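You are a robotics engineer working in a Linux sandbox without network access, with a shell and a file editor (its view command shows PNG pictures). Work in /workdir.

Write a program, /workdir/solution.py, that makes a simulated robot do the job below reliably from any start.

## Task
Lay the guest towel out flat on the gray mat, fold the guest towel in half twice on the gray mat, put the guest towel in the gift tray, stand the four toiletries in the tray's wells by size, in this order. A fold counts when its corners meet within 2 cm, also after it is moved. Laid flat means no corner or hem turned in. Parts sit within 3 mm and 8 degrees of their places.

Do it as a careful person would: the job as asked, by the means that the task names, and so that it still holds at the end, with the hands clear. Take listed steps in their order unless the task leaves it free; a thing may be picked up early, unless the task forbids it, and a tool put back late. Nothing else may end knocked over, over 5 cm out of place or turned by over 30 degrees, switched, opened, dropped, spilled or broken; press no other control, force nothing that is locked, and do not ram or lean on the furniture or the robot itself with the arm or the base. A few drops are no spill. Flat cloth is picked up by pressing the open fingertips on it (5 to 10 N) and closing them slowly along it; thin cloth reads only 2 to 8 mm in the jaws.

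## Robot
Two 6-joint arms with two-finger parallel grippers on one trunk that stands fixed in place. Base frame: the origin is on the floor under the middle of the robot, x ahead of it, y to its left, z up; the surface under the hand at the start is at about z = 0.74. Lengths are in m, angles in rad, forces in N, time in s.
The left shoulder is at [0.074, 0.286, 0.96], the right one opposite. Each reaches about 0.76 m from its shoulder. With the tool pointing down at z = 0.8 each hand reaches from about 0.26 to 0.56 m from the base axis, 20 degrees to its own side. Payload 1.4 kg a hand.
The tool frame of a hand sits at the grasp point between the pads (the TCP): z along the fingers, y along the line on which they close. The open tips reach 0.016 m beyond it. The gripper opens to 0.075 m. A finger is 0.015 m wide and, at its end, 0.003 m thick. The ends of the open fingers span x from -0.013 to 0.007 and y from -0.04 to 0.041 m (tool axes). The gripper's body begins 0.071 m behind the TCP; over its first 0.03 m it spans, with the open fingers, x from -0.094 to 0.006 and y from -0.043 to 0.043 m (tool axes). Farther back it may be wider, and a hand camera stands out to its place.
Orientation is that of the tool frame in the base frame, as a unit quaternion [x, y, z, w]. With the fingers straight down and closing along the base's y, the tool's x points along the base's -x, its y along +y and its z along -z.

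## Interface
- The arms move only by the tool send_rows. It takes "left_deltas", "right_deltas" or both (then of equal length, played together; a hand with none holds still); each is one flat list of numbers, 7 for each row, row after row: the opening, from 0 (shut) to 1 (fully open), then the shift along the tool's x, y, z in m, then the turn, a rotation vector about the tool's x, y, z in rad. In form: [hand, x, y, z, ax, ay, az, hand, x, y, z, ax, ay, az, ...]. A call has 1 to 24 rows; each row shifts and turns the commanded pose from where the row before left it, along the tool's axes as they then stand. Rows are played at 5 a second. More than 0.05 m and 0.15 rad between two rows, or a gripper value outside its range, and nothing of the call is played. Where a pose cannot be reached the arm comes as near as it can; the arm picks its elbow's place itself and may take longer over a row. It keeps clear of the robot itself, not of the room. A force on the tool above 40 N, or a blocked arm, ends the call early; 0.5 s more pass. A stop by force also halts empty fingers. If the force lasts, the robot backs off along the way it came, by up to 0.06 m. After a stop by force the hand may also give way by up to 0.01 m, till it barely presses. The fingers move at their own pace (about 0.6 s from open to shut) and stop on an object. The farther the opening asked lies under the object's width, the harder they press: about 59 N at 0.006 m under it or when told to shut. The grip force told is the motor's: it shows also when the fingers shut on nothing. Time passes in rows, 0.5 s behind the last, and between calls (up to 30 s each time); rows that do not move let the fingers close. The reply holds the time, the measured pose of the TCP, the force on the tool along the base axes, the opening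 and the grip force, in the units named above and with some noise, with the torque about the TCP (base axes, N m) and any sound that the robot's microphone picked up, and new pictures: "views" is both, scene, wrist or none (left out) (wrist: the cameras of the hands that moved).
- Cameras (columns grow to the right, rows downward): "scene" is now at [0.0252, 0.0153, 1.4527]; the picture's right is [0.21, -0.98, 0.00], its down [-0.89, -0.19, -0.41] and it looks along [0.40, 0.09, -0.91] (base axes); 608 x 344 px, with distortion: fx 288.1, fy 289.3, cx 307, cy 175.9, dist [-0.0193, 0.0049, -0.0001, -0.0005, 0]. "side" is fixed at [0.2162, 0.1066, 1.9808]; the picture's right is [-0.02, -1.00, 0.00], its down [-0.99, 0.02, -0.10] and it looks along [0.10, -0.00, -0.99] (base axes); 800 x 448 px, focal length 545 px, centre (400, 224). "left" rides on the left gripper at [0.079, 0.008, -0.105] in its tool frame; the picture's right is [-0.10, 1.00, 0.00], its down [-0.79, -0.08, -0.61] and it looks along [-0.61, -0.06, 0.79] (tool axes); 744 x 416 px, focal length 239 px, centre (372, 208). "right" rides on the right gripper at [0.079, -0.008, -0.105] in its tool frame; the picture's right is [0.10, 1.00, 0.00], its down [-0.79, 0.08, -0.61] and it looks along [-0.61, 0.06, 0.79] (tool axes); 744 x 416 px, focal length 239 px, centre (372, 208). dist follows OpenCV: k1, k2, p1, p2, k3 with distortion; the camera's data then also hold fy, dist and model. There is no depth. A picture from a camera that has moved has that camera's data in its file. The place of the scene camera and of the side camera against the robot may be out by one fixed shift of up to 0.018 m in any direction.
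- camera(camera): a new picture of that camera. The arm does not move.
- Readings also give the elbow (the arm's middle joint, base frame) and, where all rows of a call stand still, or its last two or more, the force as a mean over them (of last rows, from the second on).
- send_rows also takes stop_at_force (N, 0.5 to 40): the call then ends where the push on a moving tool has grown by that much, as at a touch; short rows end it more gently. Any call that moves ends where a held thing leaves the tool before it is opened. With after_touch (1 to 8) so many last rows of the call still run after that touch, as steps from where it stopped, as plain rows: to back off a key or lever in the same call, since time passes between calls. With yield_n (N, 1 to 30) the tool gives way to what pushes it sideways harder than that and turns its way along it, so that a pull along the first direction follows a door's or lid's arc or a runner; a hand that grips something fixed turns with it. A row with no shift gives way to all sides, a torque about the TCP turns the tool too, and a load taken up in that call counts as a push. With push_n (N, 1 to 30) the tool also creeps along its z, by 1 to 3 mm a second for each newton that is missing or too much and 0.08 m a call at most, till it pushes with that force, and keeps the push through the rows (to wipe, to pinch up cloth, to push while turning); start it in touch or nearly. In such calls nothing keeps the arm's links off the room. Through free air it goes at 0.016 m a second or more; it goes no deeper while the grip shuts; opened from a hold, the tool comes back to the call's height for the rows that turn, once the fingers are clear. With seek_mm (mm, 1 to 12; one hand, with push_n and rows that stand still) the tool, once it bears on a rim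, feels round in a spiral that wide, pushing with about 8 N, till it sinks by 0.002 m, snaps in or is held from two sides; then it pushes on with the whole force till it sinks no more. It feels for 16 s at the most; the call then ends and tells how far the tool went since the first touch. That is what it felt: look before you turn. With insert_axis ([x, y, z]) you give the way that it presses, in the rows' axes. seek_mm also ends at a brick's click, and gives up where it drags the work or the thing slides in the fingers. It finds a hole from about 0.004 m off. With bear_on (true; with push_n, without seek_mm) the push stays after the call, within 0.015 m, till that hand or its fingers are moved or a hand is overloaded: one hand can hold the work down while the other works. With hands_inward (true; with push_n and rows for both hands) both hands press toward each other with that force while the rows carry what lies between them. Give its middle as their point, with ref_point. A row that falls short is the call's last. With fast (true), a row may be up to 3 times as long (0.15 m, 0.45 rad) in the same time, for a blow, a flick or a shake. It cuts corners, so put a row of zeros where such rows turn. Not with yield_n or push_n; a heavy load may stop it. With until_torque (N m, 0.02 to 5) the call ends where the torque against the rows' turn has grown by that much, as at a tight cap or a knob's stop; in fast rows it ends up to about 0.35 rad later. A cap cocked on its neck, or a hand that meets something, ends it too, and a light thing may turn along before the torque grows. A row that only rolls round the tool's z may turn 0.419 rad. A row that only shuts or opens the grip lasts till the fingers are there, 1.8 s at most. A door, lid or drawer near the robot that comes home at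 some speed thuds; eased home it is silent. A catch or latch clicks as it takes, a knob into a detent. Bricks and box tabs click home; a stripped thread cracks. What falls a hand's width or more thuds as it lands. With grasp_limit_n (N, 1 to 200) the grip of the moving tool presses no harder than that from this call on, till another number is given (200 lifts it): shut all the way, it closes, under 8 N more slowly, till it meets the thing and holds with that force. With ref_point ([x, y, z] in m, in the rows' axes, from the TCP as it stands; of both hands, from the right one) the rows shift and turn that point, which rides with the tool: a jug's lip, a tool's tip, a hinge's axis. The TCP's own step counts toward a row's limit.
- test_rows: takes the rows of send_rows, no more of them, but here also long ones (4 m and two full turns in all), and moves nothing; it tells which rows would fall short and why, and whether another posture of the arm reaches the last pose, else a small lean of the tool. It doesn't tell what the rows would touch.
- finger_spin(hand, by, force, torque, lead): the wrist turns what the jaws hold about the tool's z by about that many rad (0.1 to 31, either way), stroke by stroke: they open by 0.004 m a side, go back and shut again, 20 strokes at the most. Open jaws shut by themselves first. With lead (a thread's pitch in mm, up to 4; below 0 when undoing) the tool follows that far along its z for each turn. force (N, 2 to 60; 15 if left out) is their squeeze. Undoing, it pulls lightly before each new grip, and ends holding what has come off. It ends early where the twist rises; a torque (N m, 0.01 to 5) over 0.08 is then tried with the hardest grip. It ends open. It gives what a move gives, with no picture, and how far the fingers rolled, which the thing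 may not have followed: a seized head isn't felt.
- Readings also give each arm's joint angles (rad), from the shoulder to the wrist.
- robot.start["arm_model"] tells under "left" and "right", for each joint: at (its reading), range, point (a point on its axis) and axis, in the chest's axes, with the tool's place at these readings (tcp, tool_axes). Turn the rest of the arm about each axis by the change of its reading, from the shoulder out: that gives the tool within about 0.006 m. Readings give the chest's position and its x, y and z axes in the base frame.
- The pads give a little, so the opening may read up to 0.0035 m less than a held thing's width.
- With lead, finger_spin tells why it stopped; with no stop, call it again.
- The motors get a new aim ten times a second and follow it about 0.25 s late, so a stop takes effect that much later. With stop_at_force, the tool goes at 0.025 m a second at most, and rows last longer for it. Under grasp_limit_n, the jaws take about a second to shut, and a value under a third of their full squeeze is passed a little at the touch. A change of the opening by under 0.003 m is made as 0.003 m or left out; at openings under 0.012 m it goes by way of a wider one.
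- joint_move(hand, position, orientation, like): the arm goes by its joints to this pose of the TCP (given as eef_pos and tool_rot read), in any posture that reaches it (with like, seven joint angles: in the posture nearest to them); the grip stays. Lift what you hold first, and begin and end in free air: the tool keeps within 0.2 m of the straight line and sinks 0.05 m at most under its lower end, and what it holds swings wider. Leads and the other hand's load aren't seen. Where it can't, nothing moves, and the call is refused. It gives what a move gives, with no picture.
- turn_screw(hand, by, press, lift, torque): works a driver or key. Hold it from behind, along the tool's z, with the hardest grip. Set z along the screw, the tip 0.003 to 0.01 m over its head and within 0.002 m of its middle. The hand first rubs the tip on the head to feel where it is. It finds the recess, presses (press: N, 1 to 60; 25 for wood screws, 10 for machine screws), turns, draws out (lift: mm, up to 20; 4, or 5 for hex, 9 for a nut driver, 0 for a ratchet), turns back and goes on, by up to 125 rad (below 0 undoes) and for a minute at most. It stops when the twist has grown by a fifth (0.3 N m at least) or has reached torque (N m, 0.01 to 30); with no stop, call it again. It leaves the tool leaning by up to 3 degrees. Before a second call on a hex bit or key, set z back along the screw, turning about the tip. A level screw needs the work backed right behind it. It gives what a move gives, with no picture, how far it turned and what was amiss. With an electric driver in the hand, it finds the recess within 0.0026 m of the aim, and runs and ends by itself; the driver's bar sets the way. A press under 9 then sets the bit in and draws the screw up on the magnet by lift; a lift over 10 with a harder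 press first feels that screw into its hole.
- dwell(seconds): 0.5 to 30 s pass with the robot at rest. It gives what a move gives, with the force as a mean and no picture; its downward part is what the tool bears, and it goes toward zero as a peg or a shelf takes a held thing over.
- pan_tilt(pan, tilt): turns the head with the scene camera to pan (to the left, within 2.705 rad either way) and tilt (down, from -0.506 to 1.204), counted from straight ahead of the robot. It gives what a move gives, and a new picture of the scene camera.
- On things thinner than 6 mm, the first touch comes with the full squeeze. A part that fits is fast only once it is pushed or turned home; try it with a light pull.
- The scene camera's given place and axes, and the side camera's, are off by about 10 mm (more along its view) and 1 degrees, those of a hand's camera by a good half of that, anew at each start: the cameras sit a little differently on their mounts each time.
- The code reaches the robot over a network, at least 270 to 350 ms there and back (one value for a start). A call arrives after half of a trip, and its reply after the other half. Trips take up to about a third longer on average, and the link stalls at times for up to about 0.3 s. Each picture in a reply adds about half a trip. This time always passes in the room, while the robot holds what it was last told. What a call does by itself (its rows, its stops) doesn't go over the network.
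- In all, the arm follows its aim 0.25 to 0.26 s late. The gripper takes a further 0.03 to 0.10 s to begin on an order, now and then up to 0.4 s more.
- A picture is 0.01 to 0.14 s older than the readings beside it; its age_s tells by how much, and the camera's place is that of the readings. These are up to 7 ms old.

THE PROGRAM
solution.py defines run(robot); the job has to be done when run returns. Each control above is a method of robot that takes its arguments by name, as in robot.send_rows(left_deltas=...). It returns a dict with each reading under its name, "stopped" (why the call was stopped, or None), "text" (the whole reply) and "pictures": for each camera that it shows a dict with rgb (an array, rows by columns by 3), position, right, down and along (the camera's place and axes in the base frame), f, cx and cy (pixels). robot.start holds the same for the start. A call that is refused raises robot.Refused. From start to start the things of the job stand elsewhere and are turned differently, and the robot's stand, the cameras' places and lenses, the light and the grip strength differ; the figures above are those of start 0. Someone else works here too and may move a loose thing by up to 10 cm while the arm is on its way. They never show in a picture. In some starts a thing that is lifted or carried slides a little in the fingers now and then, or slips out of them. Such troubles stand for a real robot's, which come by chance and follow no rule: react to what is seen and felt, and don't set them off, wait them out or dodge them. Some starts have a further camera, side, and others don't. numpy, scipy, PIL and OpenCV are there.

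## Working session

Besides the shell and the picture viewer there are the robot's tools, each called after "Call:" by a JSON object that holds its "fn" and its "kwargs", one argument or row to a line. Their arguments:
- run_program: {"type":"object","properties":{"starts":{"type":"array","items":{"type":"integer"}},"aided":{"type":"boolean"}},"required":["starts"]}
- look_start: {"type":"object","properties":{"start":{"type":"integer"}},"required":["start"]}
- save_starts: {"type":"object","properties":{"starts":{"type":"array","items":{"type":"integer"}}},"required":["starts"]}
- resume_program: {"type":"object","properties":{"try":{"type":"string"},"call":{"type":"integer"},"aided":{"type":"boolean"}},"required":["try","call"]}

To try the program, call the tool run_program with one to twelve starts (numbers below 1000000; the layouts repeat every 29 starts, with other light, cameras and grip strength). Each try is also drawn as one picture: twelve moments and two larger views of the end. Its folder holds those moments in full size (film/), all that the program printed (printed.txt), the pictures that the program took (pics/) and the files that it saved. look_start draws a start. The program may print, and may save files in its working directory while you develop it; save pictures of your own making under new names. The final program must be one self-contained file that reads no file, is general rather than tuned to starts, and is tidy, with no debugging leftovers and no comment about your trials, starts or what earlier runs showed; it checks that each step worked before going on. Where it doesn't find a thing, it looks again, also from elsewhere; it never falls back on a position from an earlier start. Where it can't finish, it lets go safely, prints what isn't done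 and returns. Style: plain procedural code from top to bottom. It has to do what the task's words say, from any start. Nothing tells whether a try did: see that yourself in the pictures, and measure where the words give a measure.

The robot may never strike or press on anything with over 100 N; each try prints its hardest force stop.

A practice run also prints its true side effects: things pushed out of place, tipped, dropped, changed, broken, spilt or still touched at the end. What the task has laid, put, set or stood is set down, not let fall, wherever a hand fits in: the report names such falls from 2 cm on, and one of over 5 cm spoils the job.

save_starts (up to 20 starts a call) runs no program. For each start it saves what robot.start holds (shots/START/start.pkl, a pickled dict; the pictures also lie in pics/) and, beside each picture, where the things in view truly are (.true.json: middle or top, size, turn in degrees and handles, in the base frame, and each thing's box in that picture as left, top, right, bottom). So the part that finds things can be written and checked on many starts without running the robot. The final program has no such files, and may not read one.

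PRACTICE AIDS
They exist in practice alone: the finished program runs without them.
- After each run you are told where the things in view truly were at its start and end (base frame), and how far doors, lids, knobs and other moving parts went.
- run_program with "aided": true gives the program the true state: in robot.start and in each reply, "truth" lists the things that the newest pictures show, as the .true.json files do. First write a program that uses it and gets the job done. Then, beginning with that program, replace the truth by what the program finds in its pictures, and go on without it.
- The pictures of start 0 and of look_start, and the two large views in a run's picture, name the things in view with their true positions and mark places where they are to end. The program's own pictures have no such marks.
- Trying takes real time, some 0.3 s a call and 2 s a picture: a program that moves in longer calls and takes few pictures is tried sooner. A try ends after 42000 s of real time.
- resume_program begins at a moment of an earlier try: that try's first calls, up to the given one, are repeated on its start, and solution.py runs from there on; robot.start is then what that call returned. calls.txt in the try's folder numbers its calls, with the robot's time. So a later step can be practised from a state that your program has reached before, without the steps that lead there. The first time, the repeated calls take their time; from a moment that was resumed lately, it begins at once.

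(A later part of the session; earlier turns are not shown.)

View /workdir/tmp/m.png

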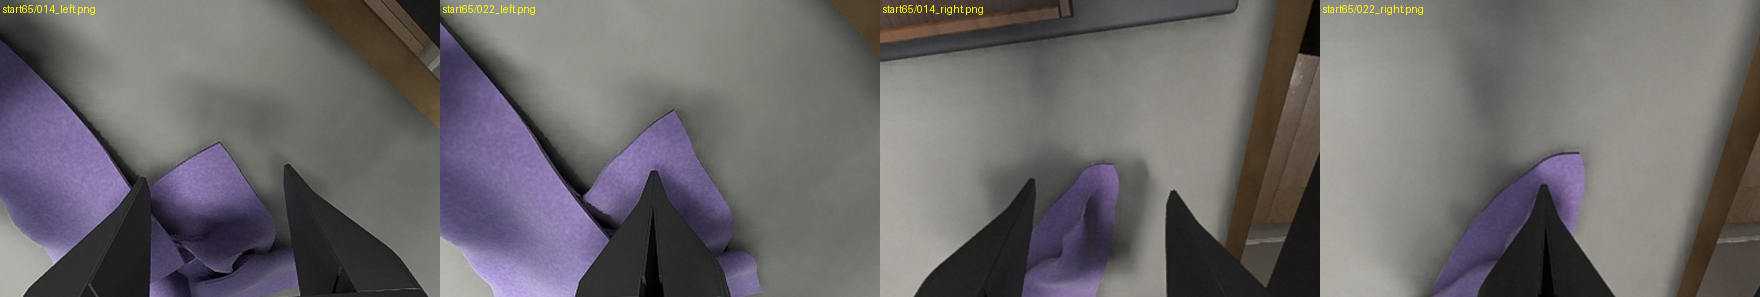

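View /workdir/tmp/m2.png

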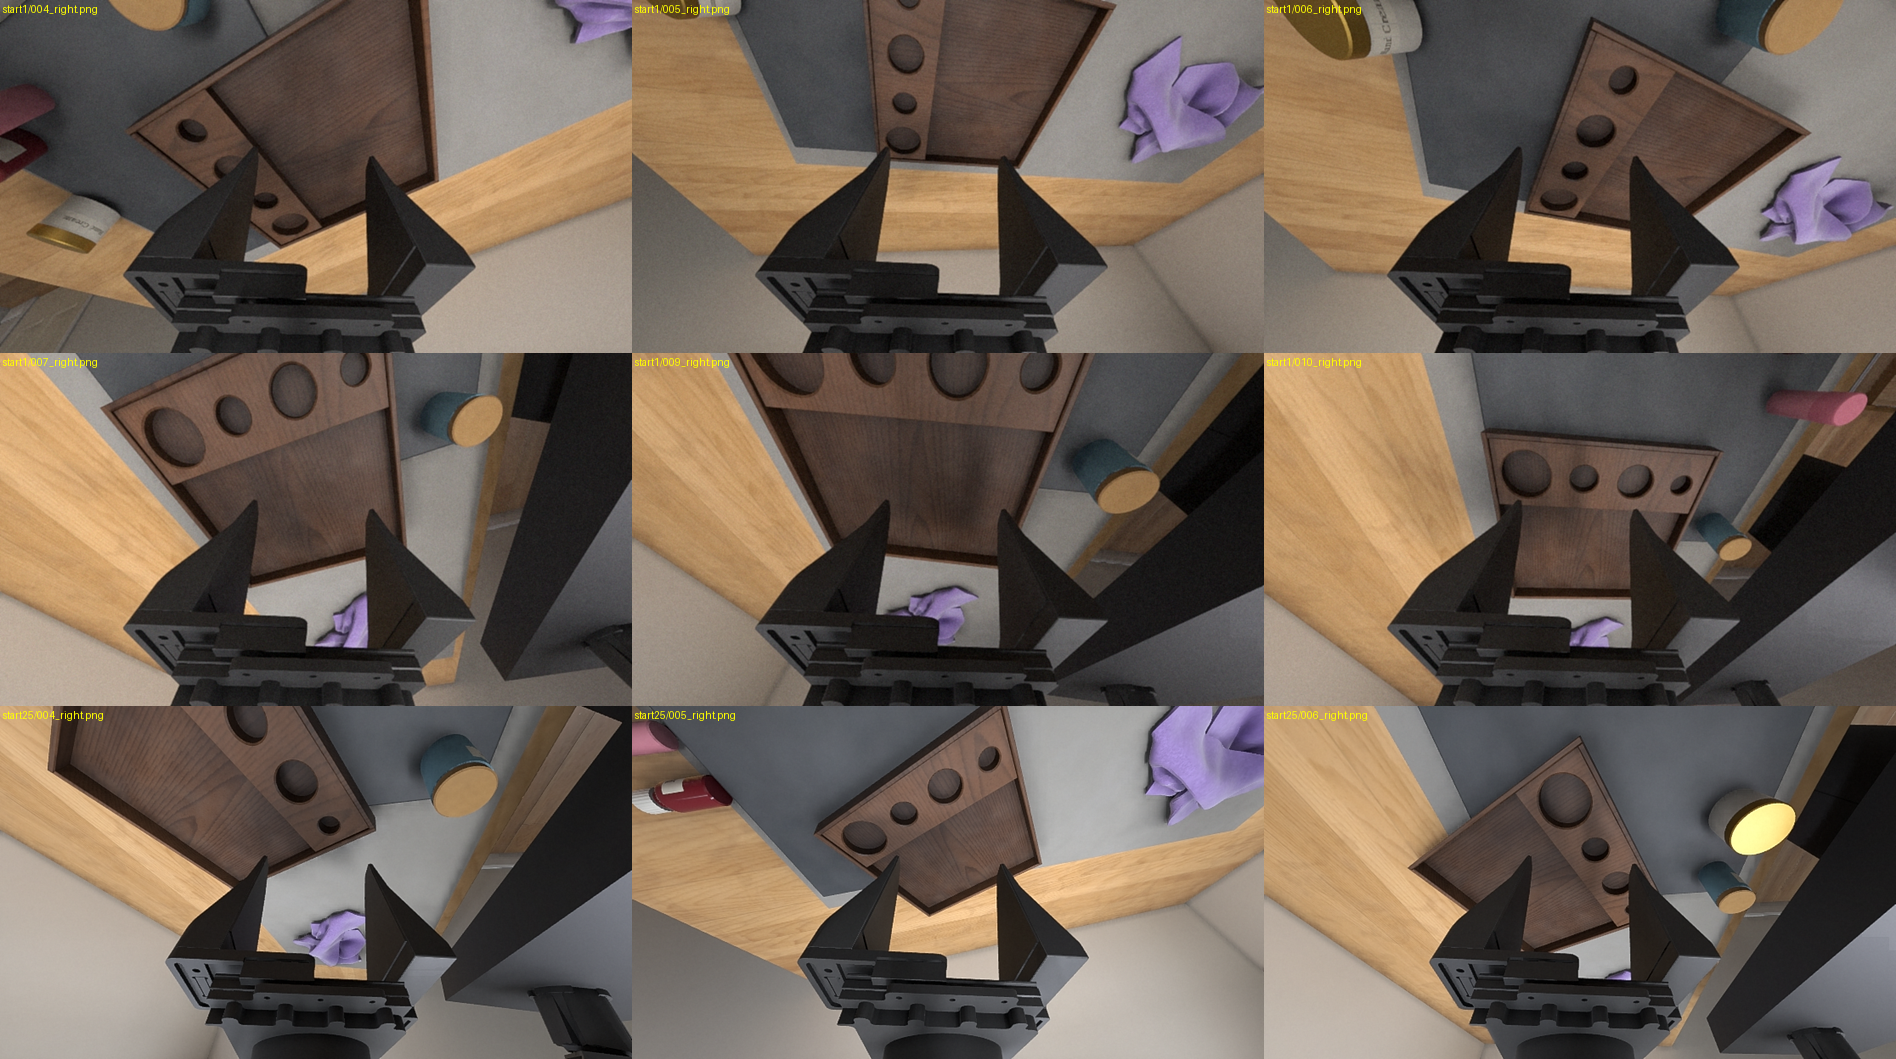

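```bash
cd /workdir; ls; wc -l src/* tools/*.py; ls runs
```

```text
pics
runs
shots
solution.py
src
start0
tmp
tools
   85 src/a_base.py
  149 src/b_move.py
   39 src/dev.py
  133 src/x1.py
   35 tools/fake.py
   34 tools/kin.py
   79 tools/lib0.py
   19 tools/montage.py
   37 tools/viz.py
  610 total
003_start0
004_start0
004_start29
004_start58
005_start0
005_start1
005_start15
005_start25
005_start29
005_start36
005_start38
005_start58
005_start65
005_start67
005_start7
005_start9
```

```bash
cd /workdir; cat src/a_base.py src/b_move.py src/dev.py
```

```text
import numpy as np
import cv2
from scipy import ndimage
from scipy.spatial.transform import Rotation

HANDS = ("left", "right")
SIDE = {"left": 1.0, "right": -1.0}
UP = np.array([0.0, 0.0, 1.0])
JAW = 0.075
TIP = 0.016


def unit(v):
    v = np.asarray(v, float)
    return v / max(np.linalg.norm(v), 1e-12)


def turn(vector):
    return Rotation.from_rotvec(vector).as_matrix()


def turn_vector(matrix):
    return Rotation.from_matrix(matrix).as_rotvec()


def wrap(angle, period=2 * np.pi):
    return (angle + period / 2) % period - period / 2


def heading(v):
    return float(np.arctan2(v[1], v[0]))


def ray2(angle):
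    return np.array([np.cos(angle), np.sin(angle)])


def at(xy, z):
    return np.array([xy[0], xy[1], z], float)


# ---------------------------------------------------------------- the arms

LOW = np.array([-2.58, -1.535, 0.035, -1.535, 0.035, -2.059])
HIGH = np.array([3.02, 2.059, 3.054, 1.535, 3.106, 2.059])


def arm_base(hand):
    return np.array([0.06, 0.3 * SIDE[hand]])


def tool_axes(yaw, tilt=0.0, toward=0.0):
    """Fingers down, turned by yaw, then leaned so that they point toward a heading."""
    lean = turn(np.array([np.sin(toward), -np.cos(toward), 0.0]) * tilt)
    return lean @ turn(UP * yaw) @ np.diag([-1.0, 1.0, -1.0])


def joint_angles(hand, p, R):
    """Joint angles for tool poses (any leading shape), and the arm's spare length."""
    wrist = p - R @ np.array([0.044, 0.0, 0.1664])
    d = wrist[..., :2] - arm_base(hand)
    azimuth = np.arctan2(d[..., 1], d[..., 0])
    out = np.stack([np.cos(azimuth), np.sin(azimuth), 0 * azimuth], -1)
    across = np.cross(UP, out)
    z = R[..., 2]
    pitch = np.arctan2((z * out).sum(-1), z[..., 2]) % (2 * np.pi)
    hinge = out * np.cos(pitch)[..., None] - UP * np.sin(pitch)[..., None]
    swing = np.arcsin(np.clip((z * across).sum(-1), -1, 1))
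    roll = np.arctan2(-(hinge * R[..., 1]).sum(-1), (hinge * R[..., 0]).sum(-1))
    r = np.linalg.norm(d, axis=-1) - 0.02 - 0.074 * np.sin(pitch)
    h = wrist[..., 2] - 0.96 - 0.074 * np.cos(pitch)
    upper, fore, crook = 0.264, np.hypot(0.245, 0.06), np.arctan2(0.06, 0.245)
    span = np.hypot(r, h)
    bend = np.arccos(np.clip((span ** 2 - upper ** 2 - fore ** 2) / (2 * upper * fore), -1, 1))
    shoulder = np.arctan2(r, h) - np.arctan2(fore * np.sin(bend), upper + fore * np.cos(bend))
    elbow = bend + crook
    s = SIDE[hand]
    q = np.stack([-s * azimuth, shoulder, elbow, pitch - shoulder - elbow, np.pi / 2 + s * swing, -s * roll], -1)
    return q, upper + fore - span


def reach_margin(hand, p, R):
    """How far inside its limits the arm is at these poses, in rad; below zero is out of reach."""
    q, spare = joint_angles(hand, p, R)
    return np.minimum(np.minimum(q - LOW, HIGH - q).min(-1), spare * 10)


# ---------------------------------------------------------------- moving

state = {}


def measured(hand, reply=None):
    reply = reply or state["reply"]
    return np.array(reply[hand + "_eef_pos"]), Rotation.from_quat(reply[hand + "_tool_rot"]).as_matrix()


def grip_width(hand):
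    return state["reply"][hand + "_grip_width"]


def begin(robot):
    state.clear()
    state.update(robot=robot, reply=robot.start, mount={h: np.zeros(3) for h in HANDS})
    state["aim"] = {h: measured(h) for h in HANDS}
    state["jaw"] = {h: min(grip_width(h), JAW) for h in HANDS}


def step(p=None, R=None, jaw=None, rows=1):
    """One leg of a path; what is left out stays as it was."""
    return p, R, jaw, rows


def move(paths, speed=0.045, views=None, **options):
    """Play paths of equally many legs, one for each hand that moves."""
    fast = speed > 0.05
    spin = 0.3 if fast else 0.14
    poses = {h: [(*state["aim"][h], state["jaw"][h])] for h in paths}
    for legs in zip(*paths.values()):
        ends, count = {}, 1
        for hand, (p, R, jaw, rows) in zip(paths, legs):
            p0, R0, jaw0 = poses[hand][-1]
            shift = np.zeros(3) if p is None else np.asarray(p, float) - p0
            twist = np.zeros(3) if R is None else turn_vector(R0.T @ R)
            ends[hand] = shift, twist, 0.0 if jaw is None else jaw - jaw0
            count = max(count, rows, int(np.ceil(np.linalg.norm(shift) / speed - 1e-6)),
                        int(np.ceil(np.linalg.norm(twist) / spin - 1e-6)))
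        for hand, (shift, twist, widen) in ends.items():
            p0, R0, jaw0 = poses[hand][-1]
            poses[hand] += [(p0 + shift * t, R0 @ turn(twist * t), jaw0 + widen * t)
                            for t in np.arange(1, count + 1) / count]
    total = len(next(iter(poses.values()))) - 1
    for first in range(0, total, 24):
        last = min(first + 24, total)
        call = dict(options)
        for hand, track in poses.items():
            rows = []
            for (p0, R0, _), (p1, R1, jaw) in zip(track[first:last], track[first + 1:last + 1]):
                rows += [np.clip(jaw / JAW, 0, 1), *(R0.T @ (p1 - p0)), *turn_vector(R0.T @ R1)]
            call[hand + "_deltas"] = [float(v) for v in rows]
        if fast:
            call["fast"] = True
        if views and last == total:
            call["views"] = views
        reply = state["reply"] = state["robot"].send_rows(**call)
        for hand, track in poses.items():
            state["aim"][hand], state["jaw"][hand] = track[last][:2], track[last][2]
            if reply["stopped"] or "push_n" in options:
                state["aim"][hand] = measured(hand)[0], track[last][1]
        if reply["stopped"]:
            break
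    return reply


# ---------------------------------------------------------------- cameras

def camera(name, reply=None):
    """A picture with its camera's place; a hand camera is put where the fingertips show it to be."""
    reply = reply or state["reply"]
    shown = reply["pictures"][name]
    view = dict(rgb=shown["rgb"], p=np.array(shown["position"], float), dist=shown.get("dist"),
                R=np.column_stack([shown["right"], shown["down"], shown["along"]]),
                f=np.array([shown["f"], shown.get("fy", shown["f"])]), c=np.array([shown["cx"], shown["cy"]]) - 0.5)
    if name in HANDS:
        view["tool"] = measured(name, reply)
        view["p"] += view["tool"][1] @ state["mount"][name]
    return view


def distort(view, xy):
    if view["dist"] is None:
        return xy
    k1, k2, p1, p2, k3 = view["dist"]
    x, y = xy[..., 0], xy[..., 1]
    r = np.minimum(x * x + y * y, 4.0)
    gain = 1 + r * (k1 + r * (k2 + r * k3))
    return np.stack([x * gain + 2 * p1 * x * y + p2 * (r + 2 * x * x),
                     y * gain + 2 * p2 * x * y + p1 * (r + 2 * y * y)], -1)


def project(view, points):
    local = (np.asarray(points) - view["p"]) @ view["R"]
    return distort(view, local[..., :2] / np.maximum(local[..., 2:], 1e-3)) * view["f"] + view["c"]


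def rays(view, pixels):
    seen = (np.asarray(pixels, float) - view["c"]) / view["f"]
    xy = seen
    for _ in range(4):
        xy = xy + seen - distort(view, xy)
    return np.concatenate([xy, np.ones_like(xy[..., :1])], -1) @ view["R"].T


def on_level(view, pixels, z):
    d = rays(view, pixels)
    return view["p"] + d * (z - view["p"][2]) / np.minimum(d[..., 2:], -1e-3)


def fingertip_pixels(rgb):
    value = cv2.GaussianBlur(rgb.astype(np.float32), (0, 0), 0.7).max(2)
    tips = []
    for x0, x1 in ((255, 365), (380, 490)):
        part = value[130:260, x0:x1]
        dark, light = np.percentile(part, [8, 80])
        labels, _ = ndimage.label(part < dark + 0.45 * (light - dark))
        foot = labels[-1][labels[-1] > 0]
        if not len(foot):
            return None
        ys, xs = np.nonzero(labels == np.bincount(foot).argmax())
        if ys.min() < 4:
            return None
        x = xs[ys <= ys.min() + 2].mean()
        line = ys.min() + np.linspace(-4, 4, 81)
        column = ndimage.map_coordinates(part, [line, np.full(81, x)], order=1)
        tips.append((x + x0, line[np.argmax(column < (column[0] + column[-1]) / 2)] + 130))
    return np.array(tips)


def calibrate_mount(hand):
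    """Find how a hand camera sits against the open fingertips, from the newest picture."""
    state["mount"][hand] = np.zeros(3)
    view = camera(hand)
    pixels = fingertip_pixels(view["rgb"])
    if pixels is None:
        return False
    p, R = view["tool"]
    d = rays(view, pixels) @ R
    span = np.array([0.0, grip_width(hand) + 0.002, 0.0])
    depth = np.linalg.lstsq(np.column_stack([-d[0], d[1]]), span, rcond=None)[0]
    error = np.array([0.007, 0.0, 0.015]) - R.T @ (view["p"] - p) - depth @ d / 2
    if np.linalg.norm(depth[1] * d[1] - depth[0] * d[0] - span) > 0.002 or np.linalg.norm(error) > 0.035:
        return False
    state["mount"][hand] = error
    return True

# ---- DEV
import os, pickle, time as _time
np.set_printoptions(precision=4,suppress=True,linewidth=200)
def startno(): return int(os.getcwd().split('start')[-1].split('_')[0])
def log(*a):
    with open('log.txt','a') as f: print(f"[{state['reply']['time_s']:.0f}]" if state else '',*a,file=f)
class Spy:
    def __init__(s,robot):
        s.r=robot; s.start=robot.start; s.Refused=robot.Refused; s.seen=set(os.listdir('pics')); s.n=0; s.t0=_time.time(); s.truth=robot.start.get('truth')
        s.rec('start',{},robot.start,sorted(f for f in s.seen if f.endswith('png')))
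    def rec(s,name,kw,r,files):
        d={k:v for k,v in r.items() if k!='pictures'}
        d['pictures']={c:{k:v for k,v in p.items() if k!='rgb'} for c,p in (r.get('pictures') or {}).items()}
        with open('trace.pkl','ab') as f: pickle.dump(dict(n=s.n,call=name,kw=kw,reply=d,files=files,real=_time.time()-s.t0,aim=dict(state.get('aim',{})),mount=dict(state.get('mount',{}))),f)
    def __getattr__(s,name):
        fn=getattr(s.r,name)
        def call(**kw):
            r=fn(**kw); s.n+=1
            now=set(os.listdir('pics')); files=sorted(f for f in now-s.seen if f.endswith('png')); s.seen=now
            s.rec(name,kw,r,files)
            if r.get('truth'): s.truth=r['truth']
            hs=[h for h in HANDS if h+'_deltas' in kw]
            with open('log.txt','a') as f:
                print(f"  #{s.n} t={r.get('time_s')} real={_time.time()-s.t0:.0f} {name}",{k:(len(v)//7 if 'deltas' in k else v) for k,v in kw.items()},
                  *[f"{h[0]} {r[h+'_eef_pos']} F{r[h+'_ft_force']} w{r[h+'_grip_width']} g{r[h+'_finger_force']}" for h in hs if h+'_eef_pos' in r],(r.get('stopped') or '')[:70],files,file=f)
            return r
        return call
def true_thing(name):
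    t=state['robot'].truth
    if not t: return None
    for th in (t if isinstance(t,list) else t['things']):
        if th['name']==name and 'centre' in th: return th
def tw(tag=''):
    T=true_thing('guest towel')
    if T is None: log(tag,'no towel'); return state.get('T')
    c=np.array(T['own_corners']); state['T']=c
    log(tag,'TOWEL',c.tolist(),'open',T['lies_open'],'top',T['top_z'],'edges',np.round(np.linalg.norm(c-np.roll(c,-1,0),axis=1),3),'diag',np.round(np.linalg.norm(c[:2]-c[2:],axis=1),3))
    return c
```

```bash
cd /workdir; cat src/x1.py; cat tools/fake.py tools/montage.py tools/viz.py
```

```text
def cloth_mask(rgb):
    a=cv2.GaussianBlur(rgb.astype(np.float32),(0,0),0.8)+4
    r,g,b=a[...,0],a[...,1],a[...,2]
    return (np.log(b/g)>0.17)&(np.log(r/g)>0.0)&(b>r*1.05)
def lean(hand,tip,yaw,level=False,margin=0.12,least=0.0):
    az=heading(tip[:2]-arm_base(hand))
    toward=az
    if level: toward=yaw if np.cos(yaw-az)>0 else yaw+np.pi
    best=None
    for t in np.radians(np.arange(least,85,2.5)):
        R=tool_axes(yaw,t,toward); m=reach_margin(hand,tip-R[:,2]*TIP,R)
        if m>margin: return R
        if best is None or m>best[0]: best=m,R
    log('no reach',hand,tip,yaw,best[0]); return best[1]
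def tipstep(hand,tip,yaw,jaw=None,rows=1,**k):
    tip=np.array(tip,float);R=lean(hand,tip,yaw,**k); return step(tip-R[:,2]*TIP,R,jaw,rows)
def near_yaw(hand,p,closing):
    az=heading(p[:2]-arm_base(hand)); return az+wrap(closing-np.pi/2-az,np.pi)
def find_corner(view,guess,out,z=0.745):
    m=cloth_mask(view['rgb']);ys,xs=np.nonzero(m)
    P=on_level(view,np.c_[xs,ys],z)[:,:2]-guess
    ok=np.linalg.norm(P,axis=1)<0.03
    if not ok.any(): return guess
    P=P[ok]; return guess+P[np.argmax(P@out)]
def pinch2(jobs,push=6,nclose=5):
    # jobs: hand -> (corner xy, outward, offset xy, closing heading, jaw, servo)
    yaws={h:near_yaw(h,j[0]+j[2],j[3]) for h,j in jobs.items()}
    paths={}
    for h,j in jobs.items():
        p=j[0]+j[2]; R=lean(h,at(p,0.742),yaws[h],level=True)
        paths[h]=[tipstep(h,at(p,0.87),yaws[h],JAW),step(at(p+R[:2,0]*0.015,0.795)-R[:,2]*TIP,R,JAW),step(rows=1)]
    move(paths,speed=0.06,views='wrist')
    paths={};down={}
    for h,j in jobs.items():
        c=find_corner(camera(h),j[0],j[1]) if j[5] else j[0]
        log('servo',h,j[0],'->',c)
        p=c+j[2]; R=state['aim'][h][1]
        paths[h]=[step(at(p,0.765)-R[:,2]*TIP,R,j[4],2)]
        down[h]=at(p,0.728)-R[:,2]*TIP
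    move(paths)
    for h in jobs:
        e=state['aim'][h][0]-measured(h)[0]; e[2]=0
        move({h:[step(down[h]+e*0.7)]},stop_at_force=4)
    for h,j in jobs.items():
        state['jaw'][h]=j[4]
        p0=state['aim'][h][0]
        r=move({h:[step(rows=2)]+[step(p0+UP*1e-4*(k%2),jaw=j[4]*(1-k/nclose)) for k in range(1,nclose+1)]},push_n=push)
        state['jaw'][h]=0
    move({h:[step(state['aim'][h][0]+UP*0.03,jaw=0.0,rows=2)] for h in jobs},views='wrist')
    log('held',{h:grip_width(h) for h in jobs})
    return yaws
PARK={'left':(np.array([0.15,0.58,0.98]),tool_axes(1.2)),'right':(np.array([0.30,-0.22,0.98]),tool_axes(0.4))}
def let_go(hands,tag):
    move({h:[step(jaw=0.03,rows=1),step(state['aim'][h][0]+UP*0.05-state['aim'][h][1][:,2]*0.02,rows=2)] for h in hands},views='wrist')
    way={h:[step(at(state['aim'][h][0][:2]*0.7+0.3*arm_base(h),0.93)),step(*PARK[h],JAW)] for h in hands}
    move(way,speed=0.09,views='scene')
    return tw(tag)
def start_up(robot):
    robot=Spy(robot); begin(robot); tw('start')
    robot.pan_tilt(pan=0.55,tilt=1.05)
    move({'left':[step([0.40,0.30,0.98],tool_axes(0,0.45,0),JAW)],'right':[step([0.36,-0.33,0.98],tool_axes(0,0.45,0),JAW)]},speed=0.09,views='wrist')
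    log('mount',[calibrate_mount(h) for h in HANDS],state['mount'])
    return robot
def calib(robot):
    rng=np.random.default_rng(startno())
    c=np.array(true_thing('gift tray')['centre']) if true_thing('gift tray') else np.array([0.42,-0.03,0.76])
    for h in ('right','left'):
        o='left' if h=='right' else 'right'
        move({o:[step([0.30,0.40*SIDE[o],0.98],tool_axes(0))]},speed=0.09)
        for k in range(12):
            for _ in range(200):
                p=np.array([c[0]+rng.uniform(-0.16,0.08),c[1]+rng.uniform(-0.15,0.15),rng.uniform(0.87,0.97) if k%2 else 0.86])
                az=heading(p[:2]-arm_base(h)); yaw=az+rng.uniform(-1.5,1.5)
                R=tool_axes(yaw,rng.choice([0,0,0.25]),az)
                look=p-R[:,0]*0.05
                if reach_margin(h,p,R)>0.1 and np.linalg.norm(look[:2]-c[:2])<0.13 and np.linalg.norm(turn_vector(R.T@state['aim'][h][1]))<1.6: break
            move({h:[step(p,R),step(rows=1)]},speed=0.09,views='both' if k%4==0 else 'wrist')
        move({h:[step([0.30,0.40*SIDE[h],0.98],tool_axes(0))]},speed=0.09,views='both')
    robot.pan_tilt(pan=0.0,tilt=1.1)
def run(robot):
    n=startno(); robot=start_up(robot)
    if n%29 not in (0,7,9): return calib(robot)
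    v={0:0,7:1,9:2}[n%29]+3*(n//29)
    log('variant',v)
    c=state['T']; L,W=0.35,0.24; xn,yr=0.24,0.10
    out=unit([-1,-0.1]); 
    y=pinch2({'left':(c[2,:2],out,-out*0.02,heading(out)+np.pi/2,0.04,True)})['left']
    goal=np.array([0.27,0.10]); y2=y+wrap(heading([-0.3,-1])-heading(out))*0.7
    y2=min(y2,0.9)
    move({'left':[tipstep('left',[0.29,0.24,0.82],y),tipstep('left',[*goal+[0,0.04],0.79],y2),tipstep('left',[*goal,0.752],y2)]},speed=0.035,views='wrist')
    c=let_go(['left'],'C moved')
    oc=unit(c[2,:2]-c[[0,1,3],:2].mean(0)); ob=unit([-0.8,-0.6])
    ys=pinch2({'left':(c[1,:2],ob,-ob*0.02,heading(ob)+np.pi/2,0.04,True),'right':(c[2,:2],oc,-oc*0.02,heading(oc)+np.pi/2,0.04,True)})
    far_first=v%2==1
    x0=xn+W+0.02 if far_first else xn-0.02
    span={'right':yr+0.015,'left':yr+L-0.015}
    yaws={'left':ys['left'],'right':ys['right']}
    if far_first: yaws['right']=0.0
    def both(x,z,rows=1,spread=0): return {h:tipstep(h,[x,span[h]+spread*SIDE[h],z],yaws[h],rows=rows) for h in HANDS}
    def play(legs,**k): return move({h:[l[h] for l in legs] for h in HANDS},**k)
    play([both(0.30,0.90,spread=-0.03),both(0.33,1.03),both(0.33,1.03,rows=3)],views='both'); tw('hung')
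    if far_first: legs=[both(x0,1.01),both(x0,1.01,rows=2),both(x0-0.04,0.96),both(xn+0.08,0.81),both(xn+0.015,0.755)]
    else: legs=[both(x0,1.01),both(x0,1.01,rows=2),both(x0+0.04,0.96),both(xn+W-0.08,0.81),both(xn+W-0.015,0.755)]
    play(legs,speed=0.03,views='both'); tw('laid')
    c=let_go(HANDS,'released')
    if true_thing('guest towel')['lies_open']<0.8: return
    P=c[:,:2]; mid=P.mean(0)
    def corner(sx,sy): return P[np.argmax((P-mid)@np.array([sx/W,sy/L]))]
    nl,nr,fl,fr=corner(-1,1),corner(-1,-1),corner(1,1),corner(1,-1)
    if v<6:
        style=v//2
        jobs={}
        for h,q in(('left',nl),('right',nr)):
            o=unit([-1,SIDE[h]])
            if style==0: jobs[h]=(q,o,np.array([0.008,-0.018*SIDE[h]]),0.0,0.04,True)
            if style==1: jobs[h]=(q,o,-o*0.02,heading(o)+np.pi/2,0.04,True)
            if style==2: jobs[h]=(q,o,np.array([0.018,-0.008*SIDE[h]]),np.pi/2,0.04,True)
        ys=pinch2(jobs)
        legs=[]
        for t,z in((0.1,0.79),(0.3,0.83),(0.55,0.84),(0.8,0.81),(1,0.765)):
            legs.append({h:tipstep(h,at(a+(b-a)*t+[0.012*(1-2*t),-0.015*SIDE[h]],z),ys[h]) for h,a,b in(('left',nl,fl),('right',nr,fr))})
        play(legs,speed=0.03,views='both'); tw('folded')
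        c=let_go(HANDS,'fold1')
        a=(fl+(fl+nl)/2)/2; b=(fr+(fr+nr)/2)/2
    else:
        a=(nl+fl)/2; b=(nr+fr)/2
    u=unit(b-a); style=v%3
    off=u*(0.008 if style!=1 else 0.018)
    y=pinch2({'left':(a,-u,off,heading(u)+(np.pi/2 if style==1 else 0),0.05,False)})['left']
    H=0.07 if style==2 else 0.12
    move({'left':[tipstep('left',at(a+(b-a)*t,z),y) for t,z in((0.1,0.75+H*0.6),(0.3,0.75+H),(0.6,0.75+H),(0.85,0.75+H*0.6),(0.96,0.77))]},speed=0.03,views='both'); tw('folded')
    c=let_go(['left'],'fold2')
import sys,pickle,numpy as np,os,json,importlib.util
from scipy.spatial.transform import Rotation as Rot
class Fake:
    class Refused(Exception): pass
    def __init__(s,n,mod):
        s.start=pickle.load(open(f'/workdir/shots/{n%29}/start.pkl','rb')); s.m=mod
        s.start['truth']=json.load(open(f'/workdir/shots/{n%29}/pics/000_side.true.json'))['things']
        s.r=dict(s.start); s.k=0
    def pan_tilt(s,**k): return dict(s.r)
    def camera(s,**k): return dict(s.r)
    def send_rows(s,**k):
        r=dict(s.r); lim=3 if k.get('fast') else 1; s.k+=1
        for h in('left','right'):
            if h+'_deltas' not in k: continue
            p=np.array(r[h+'_eef_pos']);R=Rot.from_quat(r[h+'_tool_rot']).as_matrix()
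            rows=np.array(k[h+'_deltas']).reshape(-1,7); assert 1<=len(rows)<=24
            bad=9
            for row in rows:
                assert np.linalg.norm(row[1:4])<=0.05*lim+1e-9 and np.linalg.norm(row[4:])<=0.15*lim+1e-9
                p=p+R@row[1:4];R=R@Rot.from_rotvec(row[4:]).as_matrix()
                bad=min(bad,s.m.reach_margin(h,p,R))
            if bad<0: print('call',s.k,h,'margin',round(float(bad),3),p.round(3))
            if 'stop_at_force' in k: p[2]=max(p[2],0.757); r['stopped']='force'
            else: r['stopped']=None
            r[h+'_eef_pos']=p.tolist();r[h+'_tool_rot']=Rot.from_matrix(R).as_quat().tolist();r[h+'_grip_width']=max(0.005,row[0]*0.075)
        r['time_s']+=len(rows)*0.2+0.9
        if s.k>=int(os.environ.get('FLAT',99)):
            t=[dict(x) for x in r['truth']];t[0]['own_corners']=[[0.24,0.45,0.743],[0.48,0.45,0.743],[0.48,0.1,0.743],[0.24,0.1,0.743]];t[0]['lies_open']=1;r['truth']=t
        elif s.k>=8:
            t=[dict(x) for x in r['truth']];t[0]['own_corners']=[list(x) for x in t[0]['own_corners']];t[0]['own_corners'][2]=[0.27,0.08,0.743];r['truth']=t
        s.r=r; return r
for n in map(int,sys.argv[1:]):
    d=f'/workdir/tmp/fake_start{n}'; os.system(f'rm -rf {d}; mkdir -p {d}/pics'); os.chdir(d)
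    sp=importlib.util.spec_from_file_location('sol','/workdir/solution.py');m=importlib.util.module_from_spec(sp);sp.loader.exec_module(m)
    f=Fake(n,m); m.run(f); print(n,'ok',f.r['time_s'],f.k); os.system('grep "no reach" log.txt')
import sys, numpy as np
from PIL import Image, ImageDraw
def montage(files, out, cols=3, scale=1.0, crop=None, labels=None):
    ims=[]
    for i,f in enumerate(files):
        im=Image.open(f).convert('RGB') if isinstance(f,str) else Image.fromarray(f)
        if crop: im=im.crop(crop)
        if scale!=1: im=im.resize((int(im.width*scale),int(im.height*scale)),Image.LANCZOS)
        d=ImageDraw.Draw(im)
        lab=labels[i] if labels else (f if isinstance(f,str) else str(i))
        d.text((3,3),str(lab)[-40:],fill=(255,255,0))
        ims.append(im)
    w=max(i.width for i in ims); h=max(i.height for i in ims)
    rows=(len(ims)+cols-1)//cols
    M=Image.new('RGB',(w*cols,h*rows))
    for k,im in enumerate(ims): M.paste(im,((k%cols)*w,(k//cols)*h))
    M.save(out)
if __name__=='__main__':
    montage(sys.argv[4:],sys.argv[1],int(sys.argv[2]),float(sys.argv[3]))
import numpy as np, json, cv2, pickle, glob
from PIL import Image
def loadpic(f):
    d=json.load(open(f[:-4]+'.json')); d={k:(np.array(v) if isinstance(v,list) else v) for k,v in d.items()}
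    d['rgb']=np.array(Image.open(f).convert('RGB')); return d
def truth(i):
    T={}
    for c in ['scene','left','right','side']:
        try: t=json.load(open(f'/workdir/shots/{i%29}/pics/000_{c}.true.json'))
        except: continue
        for th in t['things']: T[th['name']+('_top' if 'top' in th else '')]=th
    return T
def proj(pic,P):
    P=np.atleast_2d(P)-pic['position']
    x=P@pic['right'];y=P@pic['down'];z=P@pic['along']
    z=np.where(z<1e-3,np.nan,z)
    x=x/z;y=y/z
    if 'dist' in pic:
        k1,k2,p1,p2,k3=pic['dist'];r=x*x+y*y;g=1+k1*r+k2*r*r+k3*r**3
        x,y=x*g+2*p1*x*y+p2*(r+2*x*x),y*g+p1*(r+2*y*y)+2*p2*x*y
    return np.c_[x*pic['f']+pic['cx'],y*pic.get('fy',pic['f'])+pic['cy']]
def rect(c,size,yaw,z):
    a=np.radians(yaw);u=np.array([np.cos(a),np.sin(a),0]);v=np.array([-np.sin(a),np.cos(a),0])
    c=np.array([c[0],c[1],z]);k=[c+u*size[0]/2*i+v*size[1]/2*j for i,j in[(1,1),(1,-1),(-1,-1),(-1,1),(1,1)]]
    return np.concatenate([np.linspace(k[i],k[i+1],30) for i in range(4)])
def line(im,uv,col,s=1):
    for a,b in zip(uv[:-1],uv[1:]):
        if np.isfinite(a).all() and np.isfinite(b).all() and abs(a).max()<3000 and abs(b).max()<3000:
            cv2.line(im,tuple(np.round(((a+.5)*s-.5)*16).astype(int)),tuple(np.round(((b+.5)*s-.5)*16).astype(int)),col,1,cv2.LINE_AA,4)
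def overlay(pic,T):
    im=pic['rgb'].copy()
    m=T['gray mat_top'];line(im,proj(pic,rect(m['top'],m['size'],m['yaw'],0.74)),(255,0,0))
    m=T['gift tray'];line(im,proj(pic,rect(m['centre'],m['size'],m['yaw'],0.774)),(0,255,0))
    for k in ['hand cream pot','bath salts tube','rose oil vial','balm stick']:
        t=T[k];a=np.linspace(0,6.3,30)
        line(im,proj(pic,np.c_[t['centre'][0]+np.cos(a)*t['size'][0]/2,t['centre'][1]+np.sin(a)*t['size'][0]/2,a*0+t['foot_top_z'][1]]),(0,255,255))
    return im
```

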